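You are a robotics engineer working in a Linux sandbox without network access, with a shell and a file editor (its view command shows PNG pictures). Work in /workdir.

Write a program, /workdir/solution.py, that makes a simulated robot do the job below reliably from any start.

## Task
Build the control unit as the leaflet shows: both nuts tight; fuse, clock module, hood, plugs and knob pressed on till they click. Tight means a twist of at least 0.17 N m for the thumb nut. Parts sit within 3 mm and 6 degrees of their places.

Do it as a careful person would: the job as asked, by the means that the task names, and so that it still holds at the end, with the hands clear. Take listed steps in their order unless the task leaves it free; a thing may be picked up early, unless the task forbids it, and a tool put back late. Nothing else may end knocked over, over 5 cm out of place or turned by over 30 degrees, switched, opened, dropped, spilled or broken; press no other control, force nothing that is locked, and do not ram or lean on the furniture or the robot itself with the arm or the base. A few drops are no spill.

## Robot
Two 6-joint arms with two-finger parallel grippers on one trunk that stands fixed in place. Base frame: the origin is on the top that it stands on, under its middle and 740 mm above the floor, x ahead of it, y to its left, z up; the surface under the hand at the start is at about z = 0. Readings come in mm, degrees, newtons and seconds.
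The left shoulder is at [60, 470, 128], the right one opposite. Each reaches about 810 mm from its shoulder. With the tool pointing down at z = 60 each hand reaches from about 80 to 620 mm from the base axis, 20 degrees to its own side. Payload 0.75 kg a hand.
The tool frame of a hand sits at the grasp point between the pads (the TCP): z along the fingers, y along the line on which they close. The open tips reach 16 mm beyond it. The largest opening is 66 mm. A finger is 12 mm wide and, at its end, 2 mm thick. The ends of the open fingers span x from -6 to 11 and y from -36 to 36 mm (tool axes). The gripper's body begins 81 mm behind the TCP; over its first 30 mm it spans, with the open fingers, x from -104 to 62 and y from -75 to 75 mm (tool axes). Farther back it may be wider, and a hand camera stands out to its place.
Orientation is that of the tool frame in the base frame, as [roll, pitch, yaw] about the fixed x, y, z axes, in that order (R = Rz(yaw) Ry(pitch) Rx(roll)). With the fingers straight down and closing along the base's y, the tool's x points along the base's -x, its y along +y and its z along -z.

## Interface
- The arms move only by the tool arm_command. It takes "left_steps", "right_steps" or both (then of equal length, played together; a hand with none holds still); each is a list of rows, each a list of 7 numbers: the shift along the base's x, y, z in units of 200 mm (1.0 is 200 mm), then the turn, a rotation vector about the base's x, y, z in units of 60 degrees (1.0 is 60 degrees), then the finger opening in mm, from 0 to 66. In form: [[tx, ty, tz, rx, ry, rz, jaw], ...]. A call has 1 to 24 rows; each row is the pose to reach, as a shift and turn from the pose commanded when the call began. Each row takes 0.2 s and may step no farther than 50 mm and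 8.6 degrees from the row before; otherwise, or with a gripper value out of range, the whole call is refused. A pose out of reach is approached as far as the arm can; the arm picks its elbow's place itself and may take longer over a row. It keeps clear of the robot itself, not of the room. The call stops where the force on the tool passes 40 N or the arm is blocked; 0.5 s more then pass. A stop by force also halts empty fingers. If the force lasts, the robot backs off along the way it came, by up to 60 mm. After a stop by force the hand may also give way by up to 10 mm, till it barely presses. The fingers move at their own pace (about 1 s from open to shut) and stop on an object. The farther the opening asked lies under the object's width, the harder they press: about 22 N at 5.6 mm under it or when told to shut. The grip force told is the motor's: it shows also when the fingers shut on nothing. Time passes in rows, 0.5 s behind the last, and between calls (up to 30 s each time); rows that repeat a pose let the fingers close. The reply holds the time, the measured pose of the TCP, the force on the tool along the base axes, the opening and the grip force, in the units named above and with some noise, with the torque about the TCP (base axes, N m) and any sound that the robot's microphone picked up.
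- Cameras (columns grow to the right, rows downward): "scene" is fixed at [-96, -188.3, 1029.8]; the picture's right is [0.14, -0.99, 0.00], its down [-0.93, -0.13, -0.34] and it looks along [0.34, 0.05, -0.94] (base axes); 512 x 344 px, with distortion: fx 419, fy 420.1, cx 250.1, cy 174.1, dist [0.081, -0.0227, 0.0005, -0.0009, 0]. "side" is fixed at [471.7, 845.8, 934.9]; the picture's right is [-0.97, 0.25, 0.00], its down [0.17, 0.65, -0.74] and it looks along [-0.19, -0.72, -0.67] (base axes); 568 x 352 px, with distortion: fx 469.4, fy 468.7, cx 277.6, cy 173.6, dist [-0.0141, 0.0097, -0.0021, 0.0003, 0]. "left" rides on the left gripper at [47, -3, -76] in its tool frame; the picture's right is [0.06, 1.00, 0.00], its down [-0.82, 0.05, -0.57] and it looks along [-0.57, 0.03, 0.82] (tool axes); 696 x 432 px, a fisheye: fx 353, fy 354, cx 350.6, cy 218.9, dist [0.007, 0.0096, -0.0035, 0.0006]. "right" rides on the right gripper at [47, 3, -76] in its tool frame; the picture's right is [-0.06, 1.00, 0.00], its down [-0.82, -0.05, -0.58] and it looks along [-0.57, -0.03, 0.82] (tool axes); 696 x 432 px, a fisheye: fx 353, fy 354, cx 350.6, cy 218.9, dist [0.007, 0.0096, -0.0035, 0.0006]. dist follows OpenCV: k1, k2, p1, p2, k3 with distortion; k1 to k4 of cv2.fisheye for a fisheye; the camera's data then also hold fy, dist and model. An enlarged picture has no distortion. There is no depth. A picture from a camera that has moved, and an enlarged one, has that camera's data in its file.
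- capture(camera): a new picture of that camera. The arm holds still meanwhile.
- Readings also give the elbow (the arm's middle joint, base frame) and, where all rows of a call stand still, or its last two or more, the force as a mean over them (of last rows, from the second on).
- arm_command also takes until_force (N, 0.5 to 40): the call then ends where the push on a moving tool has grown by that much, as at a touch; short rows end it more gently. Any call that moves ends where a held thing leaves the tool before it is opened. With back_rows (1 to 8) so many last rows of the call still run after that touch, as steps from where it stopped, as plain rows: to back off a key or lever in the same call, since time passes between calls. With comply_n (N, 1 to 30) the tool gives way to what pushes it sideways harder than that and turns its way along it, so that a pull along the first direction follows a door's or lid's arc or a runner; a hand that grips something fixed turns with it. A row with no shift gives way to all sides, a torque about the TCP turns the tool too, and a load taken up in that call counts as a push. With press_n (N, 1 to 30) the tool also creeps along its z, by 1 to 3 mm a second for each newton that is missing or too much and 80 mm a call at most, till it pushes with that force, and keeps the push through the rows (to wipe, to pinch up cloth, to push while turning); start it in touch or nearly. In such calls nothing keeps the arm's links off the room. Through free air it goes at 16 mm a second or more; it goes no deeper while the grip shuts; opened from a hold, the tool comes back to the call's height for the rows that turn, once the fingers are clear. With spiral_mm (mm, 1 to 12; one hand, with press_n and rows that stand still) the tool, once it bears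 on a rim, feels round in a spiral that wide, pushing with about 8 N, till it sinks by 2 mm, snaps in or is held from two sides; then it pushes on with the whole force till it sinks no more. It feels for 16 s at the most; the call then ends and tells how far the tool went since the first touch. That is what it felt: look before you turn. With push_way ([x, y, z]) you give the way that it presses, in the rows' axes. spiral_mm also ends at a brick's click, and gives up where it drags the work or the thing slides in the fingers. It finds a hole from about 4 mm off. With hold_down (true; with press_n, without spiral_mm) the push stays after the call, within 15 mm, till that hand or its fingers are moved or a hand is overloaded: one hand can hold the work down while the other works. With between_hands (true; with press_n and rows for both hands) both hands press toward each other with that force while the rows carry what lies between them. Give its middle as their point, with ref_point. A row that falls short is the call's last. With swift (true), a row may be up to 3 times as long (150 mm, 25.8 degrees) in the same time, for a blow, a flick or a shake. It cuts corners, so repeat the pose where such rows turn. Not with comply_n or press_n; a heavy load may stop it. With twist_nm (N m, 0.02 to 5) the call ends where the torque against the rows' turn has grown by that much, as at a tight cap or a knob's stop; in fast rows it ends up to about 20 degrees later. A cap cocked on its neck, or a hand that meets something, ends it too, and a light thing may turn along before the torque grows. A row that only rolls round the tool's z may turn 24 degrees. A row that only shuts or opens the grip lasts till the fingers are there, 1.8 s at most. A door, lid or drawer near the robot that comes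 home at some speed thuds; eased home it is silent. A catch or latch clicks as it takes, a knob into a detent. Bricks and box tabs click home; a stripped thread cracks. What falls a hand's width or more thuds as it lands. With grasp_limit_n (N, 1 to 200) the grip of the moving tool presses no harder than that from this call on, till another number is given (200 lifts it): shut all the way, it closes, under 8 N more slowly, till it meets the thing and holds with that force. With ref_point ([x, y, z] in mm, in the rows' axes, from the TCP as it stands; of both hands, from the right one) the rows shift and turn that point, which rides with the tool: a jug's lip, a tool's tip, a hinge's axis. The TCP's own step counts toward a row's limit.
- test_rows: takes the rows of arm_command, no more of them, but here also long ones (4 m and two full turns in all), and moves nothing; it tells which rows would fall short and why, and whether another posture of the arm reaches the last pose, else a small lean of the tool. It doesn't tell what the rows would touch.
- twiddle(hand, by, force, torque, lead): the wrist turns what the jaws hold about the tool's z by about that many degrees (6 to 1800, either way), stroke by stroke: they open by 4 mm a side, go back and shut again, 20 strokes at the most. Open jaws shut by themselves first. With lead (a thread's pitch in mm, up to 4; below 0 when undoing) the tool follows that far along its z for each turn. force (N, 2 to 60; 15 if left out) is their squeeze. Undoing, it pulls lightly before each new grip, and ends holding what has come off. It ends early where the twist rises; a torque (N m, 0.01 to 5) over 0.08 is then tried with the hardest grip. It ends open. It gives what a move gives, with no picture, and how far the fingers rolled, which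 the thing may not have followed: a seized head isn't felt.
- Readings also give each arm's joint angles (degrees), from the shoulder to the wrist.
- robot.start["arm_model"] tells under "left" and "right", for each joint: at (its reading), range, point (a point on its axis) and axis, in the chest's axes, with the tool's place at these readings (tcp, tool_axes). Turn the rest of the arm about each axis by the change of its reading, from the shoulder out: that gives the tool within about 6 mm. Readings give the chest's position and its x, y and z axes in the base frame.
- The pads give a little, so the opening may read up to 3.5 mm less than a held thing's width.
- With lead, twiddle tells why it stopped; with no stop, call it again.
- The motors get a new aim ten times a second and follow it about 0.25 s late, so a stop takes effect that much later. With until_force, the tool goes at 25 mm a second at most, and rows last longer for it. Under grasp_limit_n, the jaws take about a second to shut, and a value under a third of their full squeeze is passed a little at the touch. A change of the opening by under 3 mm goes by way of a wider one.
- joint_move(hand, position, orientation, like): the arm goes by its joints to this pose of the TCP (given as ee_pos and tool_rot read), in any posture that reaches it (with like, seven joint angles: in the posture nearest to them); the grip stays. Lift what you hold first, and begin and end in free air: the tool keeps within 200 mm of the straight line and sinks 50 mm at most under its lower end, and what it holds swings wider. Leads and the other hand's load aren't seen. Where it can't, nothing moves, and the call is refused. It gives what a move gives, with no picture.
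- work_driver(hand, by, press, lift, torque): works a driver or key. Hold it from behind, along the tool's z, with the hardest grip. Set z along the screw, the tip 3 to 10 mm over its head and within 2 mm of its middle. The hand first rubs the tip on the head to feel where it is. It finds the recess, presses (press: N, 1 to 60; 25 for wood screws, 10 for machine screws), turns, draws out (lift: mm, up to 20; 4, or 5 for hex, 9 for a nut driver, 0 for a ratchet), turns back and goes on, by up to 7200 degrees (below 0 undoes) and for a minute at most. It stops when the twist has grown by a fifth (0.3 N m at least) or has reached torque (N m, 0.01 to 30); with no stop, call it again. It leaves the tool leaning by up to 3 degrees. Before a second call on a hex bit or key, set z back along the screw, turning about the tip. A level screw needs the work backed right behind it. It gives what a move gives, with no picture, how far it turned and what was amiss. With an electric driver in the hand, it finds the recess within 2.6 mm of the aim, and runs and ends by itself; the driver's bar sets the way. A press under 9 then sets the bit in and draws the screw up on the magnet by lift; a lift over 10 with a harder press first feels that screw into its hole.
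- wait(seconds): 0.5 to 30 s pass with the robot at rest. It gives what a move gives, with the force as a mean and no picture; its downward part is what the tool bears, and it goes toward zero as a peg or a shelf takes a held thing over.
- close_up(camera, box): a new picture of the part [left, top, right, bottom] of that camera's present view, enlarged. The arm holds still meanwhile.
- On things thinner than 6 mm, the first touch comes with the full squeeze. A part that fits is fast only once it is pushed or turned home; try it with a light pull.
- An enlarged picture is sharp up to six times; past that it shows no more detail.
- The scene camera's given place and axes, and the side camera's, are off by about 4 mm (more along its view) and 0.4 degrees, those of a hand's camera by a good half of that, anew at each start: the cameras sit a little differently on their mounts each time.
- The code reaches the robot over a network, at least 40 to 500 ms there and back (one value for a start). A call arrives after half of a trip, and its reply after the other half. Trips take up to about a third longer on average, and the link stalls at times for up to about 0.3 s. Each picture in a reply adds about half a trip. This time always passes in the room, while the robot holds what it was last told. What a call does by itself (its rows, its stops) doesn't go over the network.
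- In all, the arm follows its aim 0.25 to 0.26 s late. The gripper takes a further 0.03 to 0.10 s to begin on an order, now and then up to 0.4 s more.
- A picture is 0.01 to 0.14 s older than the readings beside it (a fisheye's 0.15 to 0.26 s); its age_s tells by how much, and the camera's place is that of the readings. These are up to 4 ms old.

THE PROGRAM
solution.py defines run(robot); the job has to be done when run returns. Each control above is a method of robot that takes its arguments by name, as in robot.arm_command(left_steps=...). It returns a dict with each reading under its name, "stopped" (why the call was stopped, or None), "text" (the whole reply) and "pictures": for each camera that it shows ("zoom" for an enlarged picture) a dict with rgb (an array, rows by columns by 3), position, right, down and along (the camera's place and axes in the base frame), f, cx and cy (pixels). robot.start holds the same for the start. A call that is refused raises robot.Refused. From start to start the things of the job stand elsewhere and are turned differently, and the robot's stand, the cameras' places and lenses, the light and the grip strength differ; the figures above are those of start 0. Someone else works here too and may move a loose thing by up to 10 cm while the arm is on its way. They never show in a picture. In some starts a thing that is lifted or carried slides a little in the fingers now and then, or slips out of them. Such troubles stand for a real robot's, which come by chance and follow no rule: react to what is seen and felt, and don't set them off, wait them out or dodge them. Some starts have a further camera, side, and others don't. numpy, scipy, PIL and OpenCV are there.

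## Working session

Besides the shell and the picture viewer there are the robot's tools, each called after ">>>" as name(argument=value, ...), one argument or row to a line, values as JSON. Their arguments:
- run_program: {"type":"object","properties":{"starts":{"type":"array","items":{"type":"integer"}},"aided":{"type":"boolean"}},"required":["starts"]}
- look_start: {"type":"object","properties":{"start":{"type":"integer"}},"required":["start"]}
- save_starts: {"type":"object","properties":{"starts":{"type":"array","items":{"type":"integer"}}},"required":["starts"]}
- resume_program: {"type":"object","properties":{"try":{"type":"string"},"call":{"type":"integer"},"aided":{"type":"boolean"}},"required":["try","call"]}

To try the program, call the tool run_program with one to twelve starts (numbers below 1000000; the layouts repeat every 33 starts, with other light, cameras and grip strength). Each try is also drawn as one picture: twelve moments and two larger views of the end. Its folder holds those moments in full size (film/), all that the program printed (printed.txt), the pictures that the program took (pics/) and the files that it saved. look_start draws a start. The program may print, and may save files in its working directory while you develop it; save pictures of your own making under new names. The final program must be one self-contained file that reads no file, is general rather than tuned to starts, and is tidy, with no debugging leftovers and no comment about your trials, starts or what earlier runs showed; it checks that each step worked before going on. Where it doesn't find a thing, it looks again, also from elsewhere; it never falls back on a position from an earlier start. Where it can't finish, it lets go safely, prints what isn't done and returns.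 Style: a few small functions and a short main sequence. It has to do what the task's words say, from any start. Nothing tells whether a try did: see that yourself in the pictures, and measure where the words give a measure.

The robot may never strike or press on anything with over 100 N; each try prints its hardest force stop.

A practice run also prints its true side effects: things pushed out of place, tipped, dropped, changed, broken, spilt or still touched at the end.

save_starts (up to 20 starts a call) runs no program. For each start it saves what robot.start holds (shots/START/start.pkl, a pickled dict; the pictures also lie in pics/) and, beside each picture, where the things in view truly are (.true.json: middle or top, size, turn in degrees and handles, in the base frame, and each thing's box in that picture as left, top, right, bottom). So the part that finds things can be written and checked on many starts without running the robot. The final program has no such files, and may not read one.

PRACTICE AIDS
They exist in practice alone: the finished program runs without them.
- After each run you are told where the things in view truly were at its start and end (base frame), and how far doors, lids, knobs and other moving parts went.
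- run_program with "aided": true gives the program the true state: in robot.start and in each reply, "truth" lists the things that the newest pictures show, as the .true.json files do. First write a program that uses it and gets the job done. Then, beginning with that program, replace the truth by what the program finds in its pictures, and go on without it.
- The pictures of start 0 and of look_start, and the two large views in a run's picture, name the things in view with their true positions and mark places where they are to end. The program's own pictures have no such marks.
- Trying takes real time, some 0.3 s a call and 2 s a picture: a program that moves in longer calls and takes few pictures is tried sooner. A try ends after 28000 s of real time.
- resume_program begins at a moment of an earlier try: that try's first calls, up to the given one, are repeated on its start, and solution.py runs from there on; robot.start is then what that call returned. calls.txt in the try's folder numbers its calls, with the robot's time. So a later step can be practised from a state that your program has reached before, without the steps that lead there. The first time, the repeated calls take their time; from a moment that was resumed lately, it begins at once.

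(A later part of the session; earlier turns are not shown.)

```bash
cd /workdir && cat src/f_arms.py src/k_handling.py src/m_main.py solution.py
```

```text
# ---------------------------------------------------------------- arms

FRICTION = np.array([0.2, 0.25, 0.52, 0.17, 0.22, 0.25])  # degrees by which each joint trails its aim
SHOULDER_FRICTION = np.array([0, 0.0011, 0, 0, 0, 0])  # more for each mm of reach
SIDE_LIMIT = 660  # no part of an arm goes farther to the side
STRIDE, LONGEST_ROW = np.array([44, 7.8]), np.array([49.5, 8.5])  # shift and turn


def strides(start, end, stride):
    return (np.linalg.norm(gap(start, end).reshape(2, 3), axis=1) / stride).max()


class Trouble(Exception):
    """A step did not work."""


class Arm:
    """One arm with its camera. Poses going in and out are true ones, not readings."""

    def __init__(self, robot, side):
        self.robot, self.side, self.reply = robot, side, robot.start
        self.shoulder = np.array(robot.start['arm_model'][side]['point'][1]) + [0, 0, robot.start['chest position'][2]]
        self.lens = robot.start['pictures'][side]
        self.mount = shift(47, 2.8 if side == 'right' else -2.8, -75.8)
        self.mount[:3, :3] = (inverse(self.reading) @ picture_axes(self.lens))[:3, :3]
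        self.errors, self.ways, self.jaw, self.clicks = np.zeros(15), np.zeros(6), 66, 0
        self.held = self.grey = None  # the thing in the fingers, in the tool's axes; the bench's colour in this camera
        self.take_bearings()

    def read(self, name):
        return self.reply[f'{self.side}_{name}']

    @property
    def reading(self):
        pose = shift(*self.read('ee_pos'))
        pose[:3, :3] = Rotation.from_euler('xyz', self.read('tool_rot'), degrees=True).as_matrix()
        return pose

    @property
    def pose(self):
        return self.truly(self.reading, self.errors)

    def truly(self, reading, errors):
        return forward(self.shoulder + errors[12:], joints(self.shoulder, reading) + errors[:6])

    def angles(self, pose):
        """What the joints read at a true pose."""
        return joints(self.shoulder + self.errors[12:], pose) - self.errors[:6]

    def camera(self, reading, errors):
        return self.truly(reading, errors) @ shift(*errors[6:9]) @ self.mount @ turn(errors[9:12])

    def call(self, control, **options):
        self.reply = getattr(self.robot, control)(**options)
        self.clicks += self.reply['text'].count('snap')
        heard(self)  #DBG
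        return self.reply

    def aim_for(self, q):
        """The command that brings the joints to q: each is aimed ahead by what friction holds it back."""
        self.ways, self.wanted = np.clip(self.ways + (q - self.wanted) / 0.04, -1, 1), q
        reach = 300 * (np.sin(np.radians(q[1] + 11)) + np.sin(np.radians(q[1] + q[2])))
        return forward(self.shoulder, q + 0.9 * self.ways * (FRICTION + SHOULDER_FRICTION * reach))

    def take_bearings(self):
        """Counts further moves from where the free arm has come to rest."""
        self.wanted = joints(self.shoulder, self.reading)
        self.aim = self.aim_for(self.wanted)

    def play(self, aims, jaw=None, **options):
        """Sends the commands as rows; one that is too long becomes two."""
        self.jaw, poses = self.jaw if jaw is None else float(np.clip(jaw, 0, 66)), []
        for before, aim in zip([self.aim, *aims], aims):
            parts = int(strides(before, aim, LONGEST_ROW)) + 1
            poses += [nudged(before, gap(before, aim) * (part + 1) / parts) for part in range(parts)]
        for first in range(0, len(poses), 20):
            rows = [[*map(float, gap(self.aim, pose) / np.repeat([200, 60], 3)), self.jaw] for pose in poses[first:first + 20]]
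            self.call('arm_command', **{f'{self.side}_steps': rows}, **options)
            self.aim = poses[first:first + 20][-1]
            if self.reply['stopped']:
                self.take_bearings()
                raise Trouble(f'the {self.side} arm was stopped: {self.reply["stopped"]}')

    def follow(self, route, jaw=None, stride=STRIDE):
        """Runs along route(0..1), given in joint angles, with a soft start and stop."""
        poses = [forward(self.shoulder, route(t)) for t in np.linspace(0, 1, 13)]
        rows = 12 * max(strides(a, b, stride) for a, b in zip(poses, poses[1:]))
        pace = np.cumsum([0.5] + [1] * int(rows) + [0.4, 0.1])
        self.play([self.aim_for(route(t)) for t in pace / pace[-1]], jaw)
        self.take_bearings()

    def swing(self, pose, jaw=None):
        """Goes by the joints through free air."""
        start, end = self.wanted, self.angles(pose)
        self.follow(lambda t: start + t * (end - start), jaw)

    def slide(self, pose, jaw=None, speed=200):
        """Goes in a straight line through free air, at so many mm a second."""
        start = self.pose
        self.follow(lambda t: self.angles(nudged(start, t * gap(start, pose))), jaw, STRIDE * speed / 200)

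    def shove(self, step, spin=0, speed=40):
        """Moves the aim on from where it is. What stops the tool feels about 2 N for each mm that is left."""
        pace = np.cumsum([0.5] + [1] * int(np.linalg.norm(step) / speed / 0.2) + [0.4, 0.1, 0])
        self.play([nudged(self.aim, t * np.r_[step, spin * Z]) for t in pace / pace[-1]])

    def creep(self, pose, steps):
        """Comes down to the pose in short steps, each making up for the last; gives how far aside it ends."""
        held = self.held or Thing(SHAPES['spacer'], shift(*PAD))
        outward = (pose[:3, 3] - self.shoulder) * [1, 1, 0]
        sideways = np.cross(Z, unit(outward))
        for left in range(steps, -1, -1):
            miss = gap(self.pose @ held.pose, pose @ held.pose)
            if left:
                spin = -self.past_friction(5, -miss[5], np.degrees(0.3 / held.shape.radius), 1)
                step = miss[:3] - np.cross(np.radians(miss[5]) * (spin != 0) * Z, self.pose[:3, :3] @ held.pose[:3, 3])
                aside = self.past_friction(0, step @ sideways, 0.35, np.radians(np.linalg.norm(outward)))
                self.shove(aside * sideways + 0.6 * (step @ unit(outward)) * unit(outward) + Z * step[2] / left, spin, speed=80)
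            log('  creep', miss, np.array([miss[:3] @ unit(outward), miss[:3] @ sideways]))  #DBG
        return np.linalg.norm(miss[:2]) + np.radians(abs(miss[5])) * held.shape.radius * 0.75

    def past_friction(self, joint, miss, tolerance, scale):
        """The shift of aim that makes up for a miss; the scale is what one degree of the joint does."""
        if abs(miss) < tolerance:
            return 0
        before, self.ways[joint] = self.ways[joint], np.sign(miss)
        return miss + scale * FRICTION[joint] * (self.ways[joint] - before)

    def grip(self, jaw, **options):
        self.play([self.aim], jaw, **options)
        self.take_bearings()

    def view(self, picture):
        reading = picture_axes(picture) @ inverse(self.mount)
        reading[:3, 3] = self.reading[:3, 3]
        view, opening = View(picture, self.camera(reading, self.errors)), round(self.read('opening'))
        view.arm, view.reading, view.tool = self, reading, self.truly(reading, self.errors)
        view.jaw = opening  #DBG
        view.cover = [Thing(Solid(hand(opening + 4, opening - 2).blocks[4:]), view.tool)]
        view.cover += [self.held.at(view.tool @ self.held.pose)] if self.held else []
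        return view

    def snapshot(self):
        return self.view(self.robot.capture(camera=self.side)['pictures'][self.side])

    def close_up(self, points, margin=1.2):
        """An enlarged picture that takes in the points."""
        pixels = View(self.lens, self.camera(self.reading, self.errors)).pixels(points)
        middle = (pixels.min(0) + pixels.max(0)) / 2
        half = np.clip(margin * np.ptp(pixels, axis=0).max() / 2, 60, 260)
        low = np.clip(middle - half, 0, LENS_SIZE - 40)
        box = np.r_[low, np.clip(middle + half, low + 40, LENS_SIZE)]
        return self.view(self.robot.close_up(camera=self.side, box=[int(v) for v in box])['pictures']['zoom'])


def tool_pose(place, heading, pitch=0, roll=0):
    """The tool pointing down, with the camera looking toward the heading; pitch makes it look steeper."""
    return shift(*place) @ turn(Z * heading) @ turn(X * roll) @ turn(Y * pitch) @ DOWN


def reach_margin(arm, q):
    """How many degrees the joints keep from their ends, from a stretched elbow or wrist, and the elbow from the side."""
    elbow = arm.shoulder[1] + 300 * np.sin(np.radians(q[..., 1])) * np.sin(np.radians(q[..., 0]))
    return np.minimum(np.minimum(q - JOINT_RANGE[:, 0], JOINT_RANGE[:, 1] - q).min(-1), (SIDE_LIMIT - 30 - abs(elbow)) / 4)


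# ---------------------------------------------------------------- picking up and setting down

def pick(bench, thing, grasp):
    """Takes a loose part, after a last look at it from just above."""
    arm, cover = grasp.arm, bench.things(thing)
    bench.go(arm, raised(thing.pose @ grasp.pose, 35), grasp.opening)
    view = arm.close_up(thing.corners, 1.5)
    fitted, = fit([thing], [view], 4, cover, (3, 3, 0.1, 0.3, 0.3, 0.01 if thing.kind in ROUND else 3))
    log('hover', gap(thing.pose, fitted.pose), agreement(fitted, [view], cover), 'tilt', angle(-(thing.pose @ grasp.pose)[:3, 2], Z), grasp.pose[:3, 3], pic=(view, [fitted]))  #DBG
    if agreement(fitted, [view], cover) < 0.1:
        raise Trouble(f'the {thing.kind} is not where it was')
    tool = fitted.pose @ grasp.pose
    arm.slide(raised(tool, 20), speed=80)
    arm.creep(tool, 2)
    arm.grip(0)
    log('shut', gap(tool, arm.pose), arm.read('opening'), grasp.width)  #DBG
    if abs(arm.read('opening') - grasp.width + 1) > 3:
        raise Trouble(f'the fingers missed the {thing.kind}')
    arm.held = thing.at(shift(*(inverse(arm.pose) @ tool)[:3, 3] * [1, 0, 1]) @ inverse(grasp.pose))
    bench.loose.remove(thing)
    arm.slide(raised(arm.pose, 20), speed=50)


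def look_in_hand(arm, points=()):
    """Sees how the held part sits in the fingers, in a picture that also takes in the points."""
    view = arm.close_up(np.vstack([apply(arm.pose, arm.held.corners), *points]), 1.4)
    expected = view.cover.pop()
    reach = 4 if expected.shape.small else 8
    thing, = fit([expected], [view], reach, spread=(2, 0.7, 1.5, 2, 6, 2), axes=view.tool)
    tight, = fit([expected], [view], reach, spread=(2, 0.7, 0.05, 2, 6, 2), axes=view.tool)  #DBG
    log('in hand', *[gap(inverse(view.tool) @ expected.pose @ shift(*expected.shape.centre), inverse(view.tool) @ t.pose @ shift(*t.shape.centre)) for t in (thing, tight)], agreement(thing, [view]), agreement(tight, [view]), arm.read('opening'), pic=(view, [thing]))  #DBG
    if agreement(thing, [view]) < 0.08:
        raise Trouble(f'the {thing.kind} is not in the fingers as it was')
    arm.held = thing.at(inverse(view.tool) @ thing.pose)
    view.cover.append(thing)
    return view


def let_go(arm):
    """Opens the fingers a little and rises; gives the part as it was left."""
    thing, arm.held = arm.held.at(arm.pose @ arm.held.pose), None
    arm.grip(arm.read('opening') + 8)
    arm.slide(raised(arm.pose, 25), speed=60)
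    return thing


def set_down(bench, arm, pose):
    bench.go(arm, raised(pose @ inverse(arm.held.pose), 25))
    look_in_hand(arm)
    tool = pose @ inverse(arm.held.pose)
    arm.creep(raised(tool, 2), 2)
    arm.shove(-4 * Z, speed=20)
    log('down', gap(tool, arm.pose))  #DBG
    bench.loose.append(let_go(arm).at(pose))
    return bench.loose[-1]


def fetch(bench, kind, place):
    """Picks up such a part, setting it down and grasping it anew till it is held so that it can be mounted.

    Gives the arm, and the place turned as the part will sit there.
    """
    parts = [thing for thing in bench.loose if thing.kind == kind]
    if not parts:
        raise Trouble(f'no {kind} is to be seen')
    thing, goal = min(parts, key=lambda part: np.linalg.norm(part.centre - bench.unit[0].centre)), bench.unit[0].pose @ place
    for _ in range(5):
        thing = bench.examine(thing, bench.plan(thing, goal)[0])
        grasp, pose, final = bench.plan(thing, goal)
        pick(bench, thing, grasp)
        if final:
            return grasp.arm, inverse(bench.unit[0].pose) @ pose
        thing = set_down(bench, grasp.arm, pose)
    raise Trouble(f'the {kind} could not be turned upright')


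# ---------------------------------------------------------------- mounting

ON_UNIT = (3, 3, 0.7, 0.2, 0.2, 3)  # how the unit may have shifted on the bench


def seat(bench, kind):
    """That piece of the unit which guides such a part."""
    boards = [thing for thing in bench.unit if 'board' in thing.kind]
    return boards[-1] if kind in CLICKING and kind != 'hood' else bench.unit[0]


def line_up(bench, arm, place, entry):
    """Brings the held part over its place and measures both; gives the tool's pose with the part at home."""
    def home(pose):
        return pose @ place @ inverse(arm.held.pose)

    tool, small = home(bench.unit[0].pose), arm.held.shape.small
    corners = apply(tool, arm.held.corners)
    height = entry + 22 if small else max(entry + 22, max(thing.corners[:, 2].max() for thing in bench.unit) - corners[:, 2].min() + 12)
    bench.go(arm, shift(*tool[:3, 1] * [1, 1, 0] * (40 if small else 70)) @ perch(arm, raised(tool, height)))
    views = [arm.close_up(np.vstack([thing.corners for thing in bench.unit]))]
    arm.slide(perch(arm, raised(tool, height))) if small else None
    arm.slide(raised(tool, height), speed=100)
    views.append(look_in_hand(arm, [corners]))
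    before = bench.unit[0].pose  #DBG
    bench.unit = fit(bench.unit, views, 4, spread=ON_UNIT)
    guide = seat(bench, arm.held.kind)
    fitted, = fit([guide], views, 1.5, [thing for thing in bench.unit if thing is not guide], (0.5, 0.5, 0.1, 0.1, 0.1, 0.3))
    log('unit', gap(before, bench.unit[0].pose), gap(guide.pose, fitted.pose), agreement(fitted, views, bench.unit[1:] if guide is bench.unit[0] else []), pic=(views[1], [views[1].cover[1], *bench.unit]))  #DBG
    return home(fitted.pose @ inverse(guide.pose) @ bench.unit[0].pose)


def thread_on(bench, arm, place, entry):
    """Gets the held part into its guide, trying anew where it meets the rim; gives the tool's pose at home."""
    for attempt in range(5):
        tool = line_up(bench, arm, place, entry)
        for _ in range(3):
            if arm.creep(raised(tool, entry + 2), 4) < 0.75:
                break
            arm.take_bearings()
            arm.slide(raised(tool, entry + 28), speed=80)
            arm.slide(raised(tool, entry + 20), speed=80)
        arm.shove(Z * (gap(arm.pose, tool)[2] + entry - 5.5), speed=20)
        if not arm.held.shape.small:
            look_in_hand(arm)
        ends = apply(inverse(bench.unit[0].pose @ place) @ arm.pose @ arm.held.pose, np.outer([-0.35, 0.35], X * arm.held.shape.size))
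        log('probe', gap(tool, arm.pose), ends[:, 2] - entry, arm.read('contact_force'))  #DBG
        if ends[:, 2].max() < entry - 2.5:
            return tool
        arm.shove(Z * 4)
        arm.take_bearings()
        arm.slide(raised(arm.pose, 20), speed=50)
    raise Trouble(f'the {arm.held.kind} does not go in')


def mount(bench, arm, place, entry):
    """Lowers the held part to its place and presses it there if it is one that clicks."""
    kind, clicks = arm.held.kind, arm.clicks
    tool = thread_on(bench, arm, place, entry)
    pushed = 5.5 - entry + (3 if kind == 'nut' else 0)
    for depth in (2, 7, 11, 15) if kind in CLICKING else (2,):
        if arm.clicks == clicks:
            arm.shove(Z * (pushed - depth), speed=30)
            pushed = depth
            log('push', depth, gap(tool, arm.pose), arm.read('contact_force'))  #DBG
    arm.shove(Z * max(pushed + gap(tool, arm.pose)[2], 0))
    let_go(arm)
    return arm.clicks > clicks


def press(bench, arm, point):
    """Presses on a point with the shut fingertips till something clicks; tells whether it did."""
    poses = np.array([tool_pose(point, heading) @ shift(-PAD[0], 0, -15.5) for heading in range(0, 360, 15)])
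    tool, clicks = handiest(arm, poses, arm.wanted), arm.clicks
    bench.go(arm, raised(tool, 20), 0)
    arm.creep(raised(tool, 2), 2)
    for step in (7, 4, 4):
        if arm.clicks == clicks:
            arm.shove(-step * Z, speed=20)
            log('press', gap(tool, arm.pose), arm.read('contact_force'))  #DBG
    arm.take_bearings()
    arm.slide(raised(arm.pose, 20), speed=50)
    return arm.clicks > clicks


def inspect(bench, arm, kind, place):
    """Looks at the part on the unit; gives it as it is seen."""
    part = Thing(SHAPES[kind], bench.unit[0].pose @ place, kind)
    views = bench.look(arm, apply(part.pose, part.shape.corners * (3 if part.shape.small else 1)), jaw=66)
    *bench.unit, part = fit([*bench.unit, part], views, 5, spread=ON_UNIT)
    fitted, = fit(fit([part], views, 8, bench.unit), views, 2, bench.unit)
    log('placed', gap(place, inverse(bench.unit[0].pose) @ fitted.pose), agreement(fitted, views, bench.unit), pic=(views[0], [fitted, *bench.unit]))  #DBG
    if agreement(fitted, views, bench.unit) < 0.15:
        raise Trouble(f'the {kind} is not on the unit')
    return fitted


# ---------------------------------------------------------------- the job

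# The leaflet's steps: the part, its place in the axes of the base, and how high above that it enters its guide.
STEPS = [
    ('supply board', (0, 0, 15), 57), ('fuse', (8, 3, 17.4), 7),
    *[('spacer', (*post, 16.6), 55.4) for post in POSTS], ('logic board', (0, 0, 38.6), 33.4), ('clock module', (4, 3, 41.4), 6.8),
    *[('spacer', (*post, 40.2), 31.8) for post in POSTS], ('display board', (0, 0, 62.2), 9.8),
    *[('nut', (*post, 63.8), 8.2) for post in POSTS], ('hood', (0, 0, 6.6), 14),
    ('green plug', (-15, 14, 71.8), 10.3), ('orange plug', (19, 14, 71.8), 10.3), ('knob', (19, -11, 84.2), 10),
]
CLICKING = ('fuse', 'clock module', 'hood', 'green plug', 'orange plug', 'knob')


def install(bench, kind, place, entry):
    arm, place = fetch(bench, kind, shift(*place))
    clicked = mount(bench, arm, place, entry)
    part = inspect(bench, arm, kind, place)
    if kind in CLICKING and not clicked:
        press(bench, arm, apply(part.pose, [0, 0, part.shape.size[2]]))
        part = inspect(bench, arm, kind, place)
    bench.unit.append(part.at(bench.unit[0].pose @ place))


def recover(bench):
    """Lays down what is held and lifts the hand."""
    arm = bench.busy
    if arm:
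        arm.held = None
        arm.grip(arm.read('opening') + 8)
        lift(arm)
import sys,os; sys.path.insert(0,'/workdir/dev')
from D import *
def run(robot):
    B=Bench(Counted(robot)); B.survey([s[0] for s in STEPS])
    for i,(kind,place,entry) in enumerate(STEPS):
        log('=====',i,kind); checkpoint(B,i)
        for attempt in range(2):
            try: install(B,kind,place,entry); break
            except Trouble as e:
                log('TROUBLE',e); print(i,e)
                if attempt: return
                recover(B); B.survey([s[0] for s in STEPS[i:]])
        if i==9: checkpoint(B,'nut'); break
```

```bash
cd /workdir && cat src/a_geometry.py src/b_shapes.py src/c_parts.py src/d_views.py
```

```text
"""Builds the control unit shown on the leaflet.

Lengths are in mm and angles in degrees. A pose is a 4 x 4 matrix in the base frame.
"""
import functools
import itertools
from dataclasses import dataclass, field

import cv2
import numpy as np
from scipy.spatial.transform import Rotation

# ---------------------------------------------------------------- geometry

X, Y, Z = np.eye(3)
DOWN = np.diag([-1.0, 1.0, -1.0, 1.0])


def unit(v):
    return v / np.sqrt(np.einsum('...i,...i->...', v, v) + 1e-18)[..., None]


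def shift(*offset):
    pose = np.eye(4)
    pose[:3, 3] = offset
    return pose


def turn(rotvec):
    pose = np.tile(np.eye(4), np.shape(rotvec)[:-1] + (1, 1))
    pose[..., :3, :3] = Rotation.from_rotvec(rotvec, degrees=True).as_matrix()
    return pose


def rotvec(pose):
    return Rotation.from_matrix(pose[:3, :3]).as_rotvec(degrees=True)


def inverse(pose):
    return np.linalg.inv(pose)


def apply(pose, points):
    return np.asarray(points) @ pose[:3, :3].T + pose[:3, 3]


def nudged(pose, step):
    """The pose shifted by step[:3] and turned about its own origin by step[3:], in base axes."""
    moved = turn(step[3:]) @ pose
    moved[:3, 3] = pose[:3, 3] + step[:3]
    return moved


def gap(start, end):
    """The step that takes one pose to the other."""
    return np.r_[end[:3, 3] - start[:3, 3], rotvec(end[:3, :3] @ start[:3, :3].T)]


def raised(pose, height):
    return shift(0, 0, height) @ pose


def angle(a, b):
    return np.degrees(np.arccos(np.clip(unit(a) @ unit(b), -1, 1)))


def align(a, b):
    """The least turn that takes one direction to the other."""
    return turn(angle(a, b) * unit(np.cross(a, b + 1e-6 * X + 1e-7 * Z * (a[0] != 0))))


def wrap(degrees):
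    return (degrees + 180) % 360 - 180


# ---------------------------------------------------------------- kinematics

JOINT_RANGE = np.array([[-175, 175], [-104, 70], [24, 178], [-175, 175], [15, 126], [-175, 175]])
UPPER_ARM, FOREARM, HAND = np.array([60.0, 0, 300]), 300.0, 199.7


def forward(shoulder, q):
    """The tool's pose at the joint angles q."""
    return (shift(*shoulder) @ turn(Z * q[0]) @ turn(Y * q[1]) @ shift(*UPPER_ARM) @ turn(Y * q[2])
            @ shift(0, 0, FOREARM) @ turn(Z * q[3]) @ turn(Y * q[4]) @ turn(Z * q[5]) @ shift(0, 0, HAND))


def joints(shoulder, pose):
    """The joint angles (elbow up) that give a pose, or a stack of poses, or that come nearest."""
    x, y, z = (pose[..., :3, 3] - HAND * pose[..., :3, 2] - shoulder).T
    upper, crank = np.linalg.norm(UPPER_ARM), np.arctan2(UPPER_ARM[0], UPPER_ARM[2])
    bend = np.arccos(np.clip((x ** 2 + y ** 2 + z ** 2 - upper ** 2 - FOREARM ** 2) / (2 * upper * FOREARM), -1, 0.98))
    slope = np.arctan2(np.hypot(x, y), z) - np.arctan2(FOREARM * np.sin(bend), upper + FOREARM * np.cos(bend))
    waist = np.arctan2(y, x)
    r = (turn(-np.degrees(slope + bend)[..., None] * Y) @ turn(-np.degrees(waist)[..., None] * Z) @ pose).T
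    wrist = np.arctan2(r[2, 1], r[2, 0]), np.arccos(np.clip(r[2, 2], -1, 1)), np.arctan2(r[1, 2], -r[0, 2])
    return np.degrees([waist, slope - crank, bend + crank, *wrist]).T


# ---------------------------------------------------------------- shapes

SKIN = 0.03


def prism(colour, outline, z, taper=(0, 0)):
    """A convex block. The taper draws its lower outline in along x and y, or, below zero, its upper one."""
    middle, taper = outline.mean(0), np.array(taper)
    inward = (middle - outline) / (np.ptp(outline, axis=0) / 2)
    return (colour, np.insert(outline + inward * np.maximum(taper, 0), 2, z[0], axis=1),
            np.insert(outline + inward * np.maximum(-taper, 0), 2, z[1], axis=1))


def box(colour, x, y, length, width, *z, **taper):
    """With a single z it is a flat mark on a face."""
    corners = np.array([[-1, -1], [1, -1], [1, 1], [-1, 1]]) * [length / 2, width / 2]
    return prism(colour, corners + [x, y], z if len(z) == 2 else (z[0], z[0] + 0.1), **taper)


def disc(colour, x, y, diameter, *z, **taper):
    around = np.linspace(0, 2 * np.pi, 20, endpoint=False)
    corners = 0.506 * diameter * np.c_[np.cos(around), np.sin(around)]
    return prism(colour, corners + [x, y], z if len(z) == 2 else (z[0], z[0] + 0.1), **taper)


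class Solid:
    """Convex blocks, kept as the planes that bound them."""

    def __init__(self, blocks):
        self.blocks, planes = blocks, []
        for _, low, high in blocks:
            sides = unit(np.cross(np.roll(low + high, -1, axis=0) - low - high, high - low))
            normals = np.vstack([-Z, Z, sides])
            planes.append(np.c_[normals, (normals * np.vstack([low[0], high[0], low])).sum(1)])
        self.firsts = np.cumsum([0] + [len(p) for p in planes[:-1]])
        self.normals, self.levels = np.vstack(planes)[:, :3], np.vstack(planes)[:, 3]
        self.corners = np.vstack([outline for block in blocks for outline in block[1:]])
        self.centre, self.size = (self.corners.min(0) + self.corners.max(0)) / 2, np.ptp(self.corners, axis=0)
        self.radius = np.linalg.norm(self.corners - self.centre, axis=1).max()
        self.small = self.radius < 30

    def hides(self, points, eye):
        rays, to_centre = points - eye, self.centre - eye
        near = (rays @ to_centre) ** 2 > np.einsum('ij,ij->i', rays, rays) * (to_centre @ to_centre - self.radius ** 2)
        if not near.any():
            return near
        start = (self.normals @ points[near].T - self.levels[:, None] + SKIN).astype(np.float32)
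        end = (self.normals @ eye - self.levels + SKIN).astype(np.float32)[:, None]
        crossing = start / (start - end + 1e-9)
        enters = np.maximum.reduceat(np.where(start > 0, np.where(end > 0, 2, crossing), 0), self.firsts)
        leaves = np.minimum.reduceat(np.where(end > 0, crossing, 1), self.firsts)
        near[near] = (enters < leaves).any(0)
        return near


@dataclass
class Spots:
    """Points of a shape, each with the faces that meet there; along is zero for a point within a face."""
    points: np.ndarray
    along: np.ndarray
    faces: np.ndarray
    colours: np.ndarray

    def __getitem__(self, chosen):
        return Spots(self.points[chosen], self.along[chosen], self.faces[chosen], self.colours[chosen])


class Shape(Solid):
    """A solid with spots on its edges and faces, by which it is found in pictures."""

    def __init__(self, *blocks, spacing=1.0):
        super().__init__(blocks)
        self.spacing, self.random = spacing, np.random.default_rng(0)
        self.edges, self.faces = self._spread(self._edge_spots), self._spread(self._face_spots)

    def _spread(self, spots_of):
        rows = [(*spot, list(COLOURS).index(colour)) for (colour, low, high), first in zip(self.blocks, self.firsts)
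                for spot in spots_of(low, high, first)]
        return Spots(*map(np.array, zip(*rows)))[self.random.permutation(len(rows))]

    def _edge_spots(self, low, high, first):
        for i in range(len(low)):
            side, before, after = first + 2 + i, first + 2 + (i - 1) % len(low), (i + 1) % len(low)
            edges = [(high[i], high[after], first + 1), (low[i], low[after], first), (low[i], high[i], before)]
            for a, b, other in edges[:3 if high[0, 2] - low[0, 2] > 0.2 else 1]:
                count = max(1, round(np.linalg.norm(b - a) / self.spacing))
                yield from ((a + (b - a) * (k + 0.5) / count, unit(b - a), (side, other)) for k in range(count))

    def _face_spots(self, low, high, first):
        sides = [np.array([low[i - 1], low[i], high[i], high[i - 1]]) for i in [*range(1, len(low)), 0]]
        for face, outline in enumerate([low, high, *sides], first):
            for b, c in zip(outline[1:], outline[2:]):
                area = np.linalg.norm(np.cross(b - outline[0], c - outline[0])) / 2
                for weights in self.random.dirichlet([1, 1, 1], int(area / (1.5 * self.spacing) ** 2 + self.random.random())):
                    yield weights @ [outline[0], b, c], np.zeros(3), (face, face)

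    def in_sight(self, spots, eye, limit):
        """Up to so many of the spots, seen from the eye. A round wall shows an edge only at its outline."""
        normals = self.normals[spots.faces]
        facing = np.einsum('nfk,nk->nf', normals, unit(eye - spots.points))
        smooth = (normals[:, 0] * normals[:, 1]).sum(1) > 0.93
        on_edge = np.where(smooth, facing[:, 0] * facing[:, 1] < 0, facing.max(1) > 0)
        on_face = facing[:, 0] > 0.15 + 0.85 * (np.arange(len(facing)) * 0.618 % 1)
        spots = spots[np.flatnonzero(on_edge if spots is self.edges else on_face)[:limit]]
        return spots[~self.hides(spots.points, eye)]


@dataclass(eq=False)
class Thing:
    """A shape at a pose."""
    shape: Solid
    pose: np.ndarray
    kind: str = ''

    def at(self, pose):
        return Thing(self.shape, pose, self.kind)

    @property
    def centre(self):
        return apply(self.pose, self.shape.centre)

    @property
    def corners(self):
        return apply(self.pose, self.shape.corners)

    def own(self, points):
        """The points in the thing's own axes."""
        return (points - self.pose[:3, 3]) @ self.pose[:3, :3]

    def relief(self):
        """The corner of a grid of whole mm under the thing, and the height of its top at each point of that."""
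        low, high = np.floor(self.corners.min(0)).astype(int), np.ceil(self.corners.max(0)).astype(int)
        grid = np.stack(np.mgrid[low[0]:high[0] + 1, low[1]:high[1] + 1, 0:1], -1)[:, :, 0]
        slopes = self.shape.normals @ self.pose[2, :3] + 1e-7
        heights = np.float32((self.shape.levels - self.own(grid) @ self.shape.normals.T) / slopes)
        tops = np.minimum.reduceat(np.where(slopes > 0, heights, np.inf), self.shape.firsts, axis=2)
        bottoms = np.maximum.reduceat(np.where(slopes < 0, heights, -np.inf), self.shape.firsts, axis=2)
        return low[:2], np.where(tops > bottoms, tops, -np.inf).max(2)

    def hides(self, points, eye):
        return self.shape.hides(self.own(points), self.own(eye))


@functools.cache
def hand(opening, inner):
    """The gripper in its tool frame, with the room that its fingers sweep in closing to the inner width."""
    levels = [(-72, -28, 29, 6, 27.5), (-50, -28, 29, 5.3, 27.5), (-31, -21, 20, 3.8, 23.3), (0, -8.5, 12.3, 1.3, 9), (15.5, -1.6, 8.4, 0, 1.7)]
    blocks = [box('any', 0, 0, 50, 158, -104, -69), box('any', 42, 0, 48, 30, -100, -74, taper=(-9, 0)),
              box('any', -66, 0, 96, 54, -135, -93, taper=(-14, 0)), box('any', 0, 0, 70, 70, -225, -96)]
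    for side in (-1, 1):
        outlines = []
        for z, back, front, inside, outside in levels:
            near, far = sorted([side * (inner / 2 + inside), side * (opening / 2 + outside)])
            outlines.append(np.array([[back, near, z], [front, near, z], [front, far, z], [back, far, z]]))
        blocks += [('any', low, high) for low, high in zip(outlines, outlines[1:])]
    return Solid(blocks)


@functools.cache
def hand_points(opening, inner):
    """Points all over the gripper, closer together at the fingertips."""
    points = []
    for _, low, high in hand(opening, inner).blocks:
        corners = np.array([low, high])[:, [[0, 1], [3, 2]]]
        steps = [np.linspace(0, 1, 2 + int(size / (1.5 if high[0, 2] > 0 else 5))) for size in np.ptp(corners, axis=(0, 1, 2))]
        x, y, z = (np.c_[1 - t, t] for t in steps)
        surface = np.pad(np.zeros([len(t) - 2 for t in steps], bool), 1, constant_values=True)
        points.append(np.einsum('ic,jb,ka,abcd->ijkd', x, y, z, corners)[surface])
    return np.vstack(points)


# ---------------------------------------------------------------- the parts, each in the axes it has in the finished unit

# Hue, its spread, saturation from and to, brightness from and to; the bench is grey and of brightness 1.
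COLOURS = {
    'any': (0, 999, -1, 2, -1, 9), 'black': (0, 999, -1, 0.35, -1, 0.62), 'dark': (0, 999, -1, 0.35, -1, 0.8),
    'pale': (0, 999, -1, 0.3, 1.1, 9), 'cream': (40, 999, -1, 0.35, 0.8, 9),
    'red': (358, 14, 0.25, 2, 0.2, 9), 'orange': (24, 12, 0.38, 2, 0.3, 9), 'brown': (19, 16, 0.15, 0.55, 0.2, 9),
    'yellow': (48, 22, 0.2, 2, 0.7, 9), 'green': (132, 30, 0.18, 2, 0.15, 9), 'blue': (219, 14, 0.3, 2, 0.2, 9),
    'sky': (208, 16, 0.15, 0.5, 0.15, 9), 'pink': (350, 20, 0.12, 0.4, 0.3, 9),
}
FURNITURE = ('tray', 'foam', 'rack')
POSTS = [(-62, 3), (62, 3)]


def board(colour, *components):
    rings = [disc(tint, *post, size, z) for post in POSTS for tint, size, z in [('yellow', 14.4, 1.6), ('any', 6.8, 1.65)]]
    return Shape(box(colour, 0, 0, 156, 46, 0, 1.6), *rings, *components, spacing=2)


def plug(colour, ways):
    length = 5.08 * ways + 3.3
    marks = [box('any', 5.08 * (way - (ways - 1) / 2), 0, 3.3, 4.3, 26) for way in range(ways)]
    return Shape(box(colour, 0, 0, length, 12.6, 10.3, 26), box(colour, 0, 0, length - 3, 7.8, 2, 10.3),
                 box(colour, 0, 0, length - 3, 7.8, 0, 2, taper=(1, 1)), *marks)


SHAPES = {
    'base': Shape(box('yellow', 0, -21.5, 90, 3.3, 10.8), box('dark', 0, 0, 170, 57.8, 0, 6.6), box('dark', 0, 0, 164, 52.6, 6.6, 10.8),
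                  box('dark', 0, 0, 7.7, 35.7, 10.8, 15), *[disc('dark', *post, 15.5, 10.8, 15) for post in POSTS],
                  *[disc('any', *post, 5.9, 15, 71) for post in POSTS],
                  *[disc('any', *post, 5.9, 71, 72, taper=(-0.8, -0.8)) for post in POSTS], spacing=2),
    'supply board': board('red', box('blue', -32, 3, 23.7, 21.8, 1.6, 17.5), box('black', 8, 3, 23, 8.8, 1.6, 9.4),
                          disc('any', 41, 11.5, 8.4, 1.6, 14.3), disc('any', 41, -4.5, 8.4, 1.6, 14.3), box('black', -4, -16, 9.8, 4.2, 1.6, 3)),
    'logic board': board('green', box('black', 38, 6, 15.8, 18.4, 1.6, 16.6), box('black', 4, 3, 24.8, 10.8, 1.6, 9.6),
                         box('black', -30, 6, 17.8, 14, 1.6, 3)),
    'display board': board('blue', box('green', -15, 14, 26, 13, 1.6, 19.9), box('green', -15, 14, 21.8, 8.6, 19.9),
                           box('orange', 19, 14, 21, 13, 1.6, 19.9), box('orange', 19, 14, 16.6, 8.6, 19.9),
                           box('black', -16, -10, 31.6, 14.7, 1.6, 19.4), box('any', -16, -10, 28.2, 11.2, 19.4),
                           box('any', 19, -11, 11.8, 11.8, 1.6, 8.5), disc('any', 19, -11, 6, 8.5, 32)),
    'hood': Shape(box('cream', 0, 0, 170, 58, 0, 77), box('any', -15, 14, 28.6, 15.5, 77), box('any', 19, 14, 23.6, 15.5, 77),
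                  box('any', -16, -10, 34.6, 17.5, 77), disc('any', 19, -11, 9.9, 77), spacing=2.5),
    'spacer': Shape(disc('cream', 0, 0, 14, 0, 22), disc('any', 0, 0, 7, 22), disc('any', 0, 0, 7, -0.1, 0.15)),
    'nut': Shape(disc('black', 0, 0, 23.8, 5, 13), disc('black', 0, 0, 13.7, 0, 5), disc('black', 0, 0, 7.2, 13),
                 disc('black', 0, 0, 7.2, -0.1, 0.15)),
    'knob': Shape(disc('black', 0, 0, 21.7, 0, 16), disc('pale', 0, 0, 15.8, 16), disc('black', 0, 0, 7, -0.1, 0.15)),
    'fuse': Shape(box('red', 0, 0, 18.7, 4.8, 7, 19), *[box('any', x, 0, 5, 1.2, 2, 7) for x in (-4.65, 4.65)],
                  *[box('any', x, 0, 5, 1.2, 0.4, 2, taper=(1.2, 0.3)) for x in (-4.65, 4.65)]),
    'clock module': Shape(box('brown', 0, 0, 23.4, 13.5, 6.8, 18.5), box('black', 0, 0, 17.8, 4.4, 1.5, 6.8),
                          box('black', 0, 0, 17.8, 4.4, 0, 1.5, taper=(1, 1))),
    'green plug': plug('green', 4),
    'orange plug': plug('orange', 3),
    'tray': Shape(box('sky', 0, 0, 226, 140, 0, 14), box('cream', -107, 0, 11, 71, 14), box('dark', 87, 47, 9, 18, 14),
                  box('dark', 87, -48, 5, 19, 14), box('dark', 29, 47, 9, 22, 14), spacing=3),
    'foam': Shape(box('pink', 0, 0, 230, 60, 0, 12), box('black', 91, 0, 16, 36, 12, 48), box('cream', 30, 0, 13, 29, 12, 36),
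                  disc('any', -31, 0, 17, 12, 25), disc('any', -85, 0, 14, 12, 36), box('cream', -108, 0, 11, 54, 12), spacing=3),
    'rack': Shape(box('dark', 0, 0, 215, 130, 0, 3), *[box('dark', 0, y, 215, 6, 3, 13) for y in (-48, 48)], spacing=3),
    'leaflet': Solid([('any', box('any', 0, 0, 8, 425, 0)[1], box('any', 150, 0, 8, 425, 260)[1])]),
}


# ---------------------------------------------------------------- cameras

LENS_SIZE = np.array([696, 432])
FISHEYE_OFFSET = 0.75  # pixels by which a whole picture lies beside the enlarged ones


class View:
    """A hand camera's picture with the pose that it was truly taken from."""

    def __init__(self, picture, pose):
        self.rgb, self.pose, self.blurred = picture['rgb'], pose, {}
        self.focal = np.array([picture['f'], picture.get('fy', picture['f'])])
        self.dist = picture['dist'] if picture.get('model') == 'fisheye' else None
        self.centre = np.array([picture['cx'], picture['cy']]) - (0 if self.dist is None else FISHEYE_OFFSET)

    @property
    def eye(self):
        return self.pose[:3, 3]

    def _stretch(self, theta):
        return 1 + sum(k * theta ** (2 * i + 2) for i, k in enumerate(self.dist))

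    def pixels(self, points):
        p = (np.asarray(points) - self.eye) @ self.pose[:3, :3]
        if self.dist is None:
            return p[..., :2] / np.maximum(p[..., 2:], 1e-3) * self.focal + self.centre
        theta = np.minimum(np.arctan2(np.linalg.norm(p[..., :2], axis=-1, keepdims=True), p[..., 2:]), 1.5)
        return unit(p[..., :2]) * theta * self._stretch(theta) * self.focal + self.centre

    def shows(self, points):
        pixels = self.pixels(points)
        return np.all((pixels > 4) & (pixels < np.array(self.rgb.shape[1::-1]) - 5), axis=-1)

    def tones(self, pixels, blur):
        """The colours at a table of pixels, as multiples of the bench's grey."""
        level = int(2 * np.log2(max(blur, 0.7) / 0.7))
        if level not in self.blurred:
            self.blurred[level] = cv2.GaussianBlur(self.rgb, (0, 0), 0.7 * 2 ** (level / 2))
        colours = cv2.remap(self.blurred[level], pixels.astype(np.float32), None, cv2.INTER_LINEAR, borderMode=cv2.BORDER_REPLICATE)
        return colours / np.float32(self.arm.grey)

    def rays(self, pixels):
        """Directions in the camera's own axes."""
        xy = (np.asarray(pixels, float) - self.centre) / self.focal
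        if self.dist is None:
            return unit(np.c_[xy, np.ones(len(xy))])
        theta = radius = np.linalg.norm(xy, axis=-1, keepdims=True)
        for _ in range(6):
            theta = radius / self._stretch(theta)
        return np.c_[unit(xy) * np.sin(theta), np.cos(theta)]


def picture_axes(picture):
    axes = np.eye(4)
    axes[:3, :3] = Rotation.from_matrix(np.c_[picture['right'], picture['down'], picture['along']]).as_matrix()
    return axes
```

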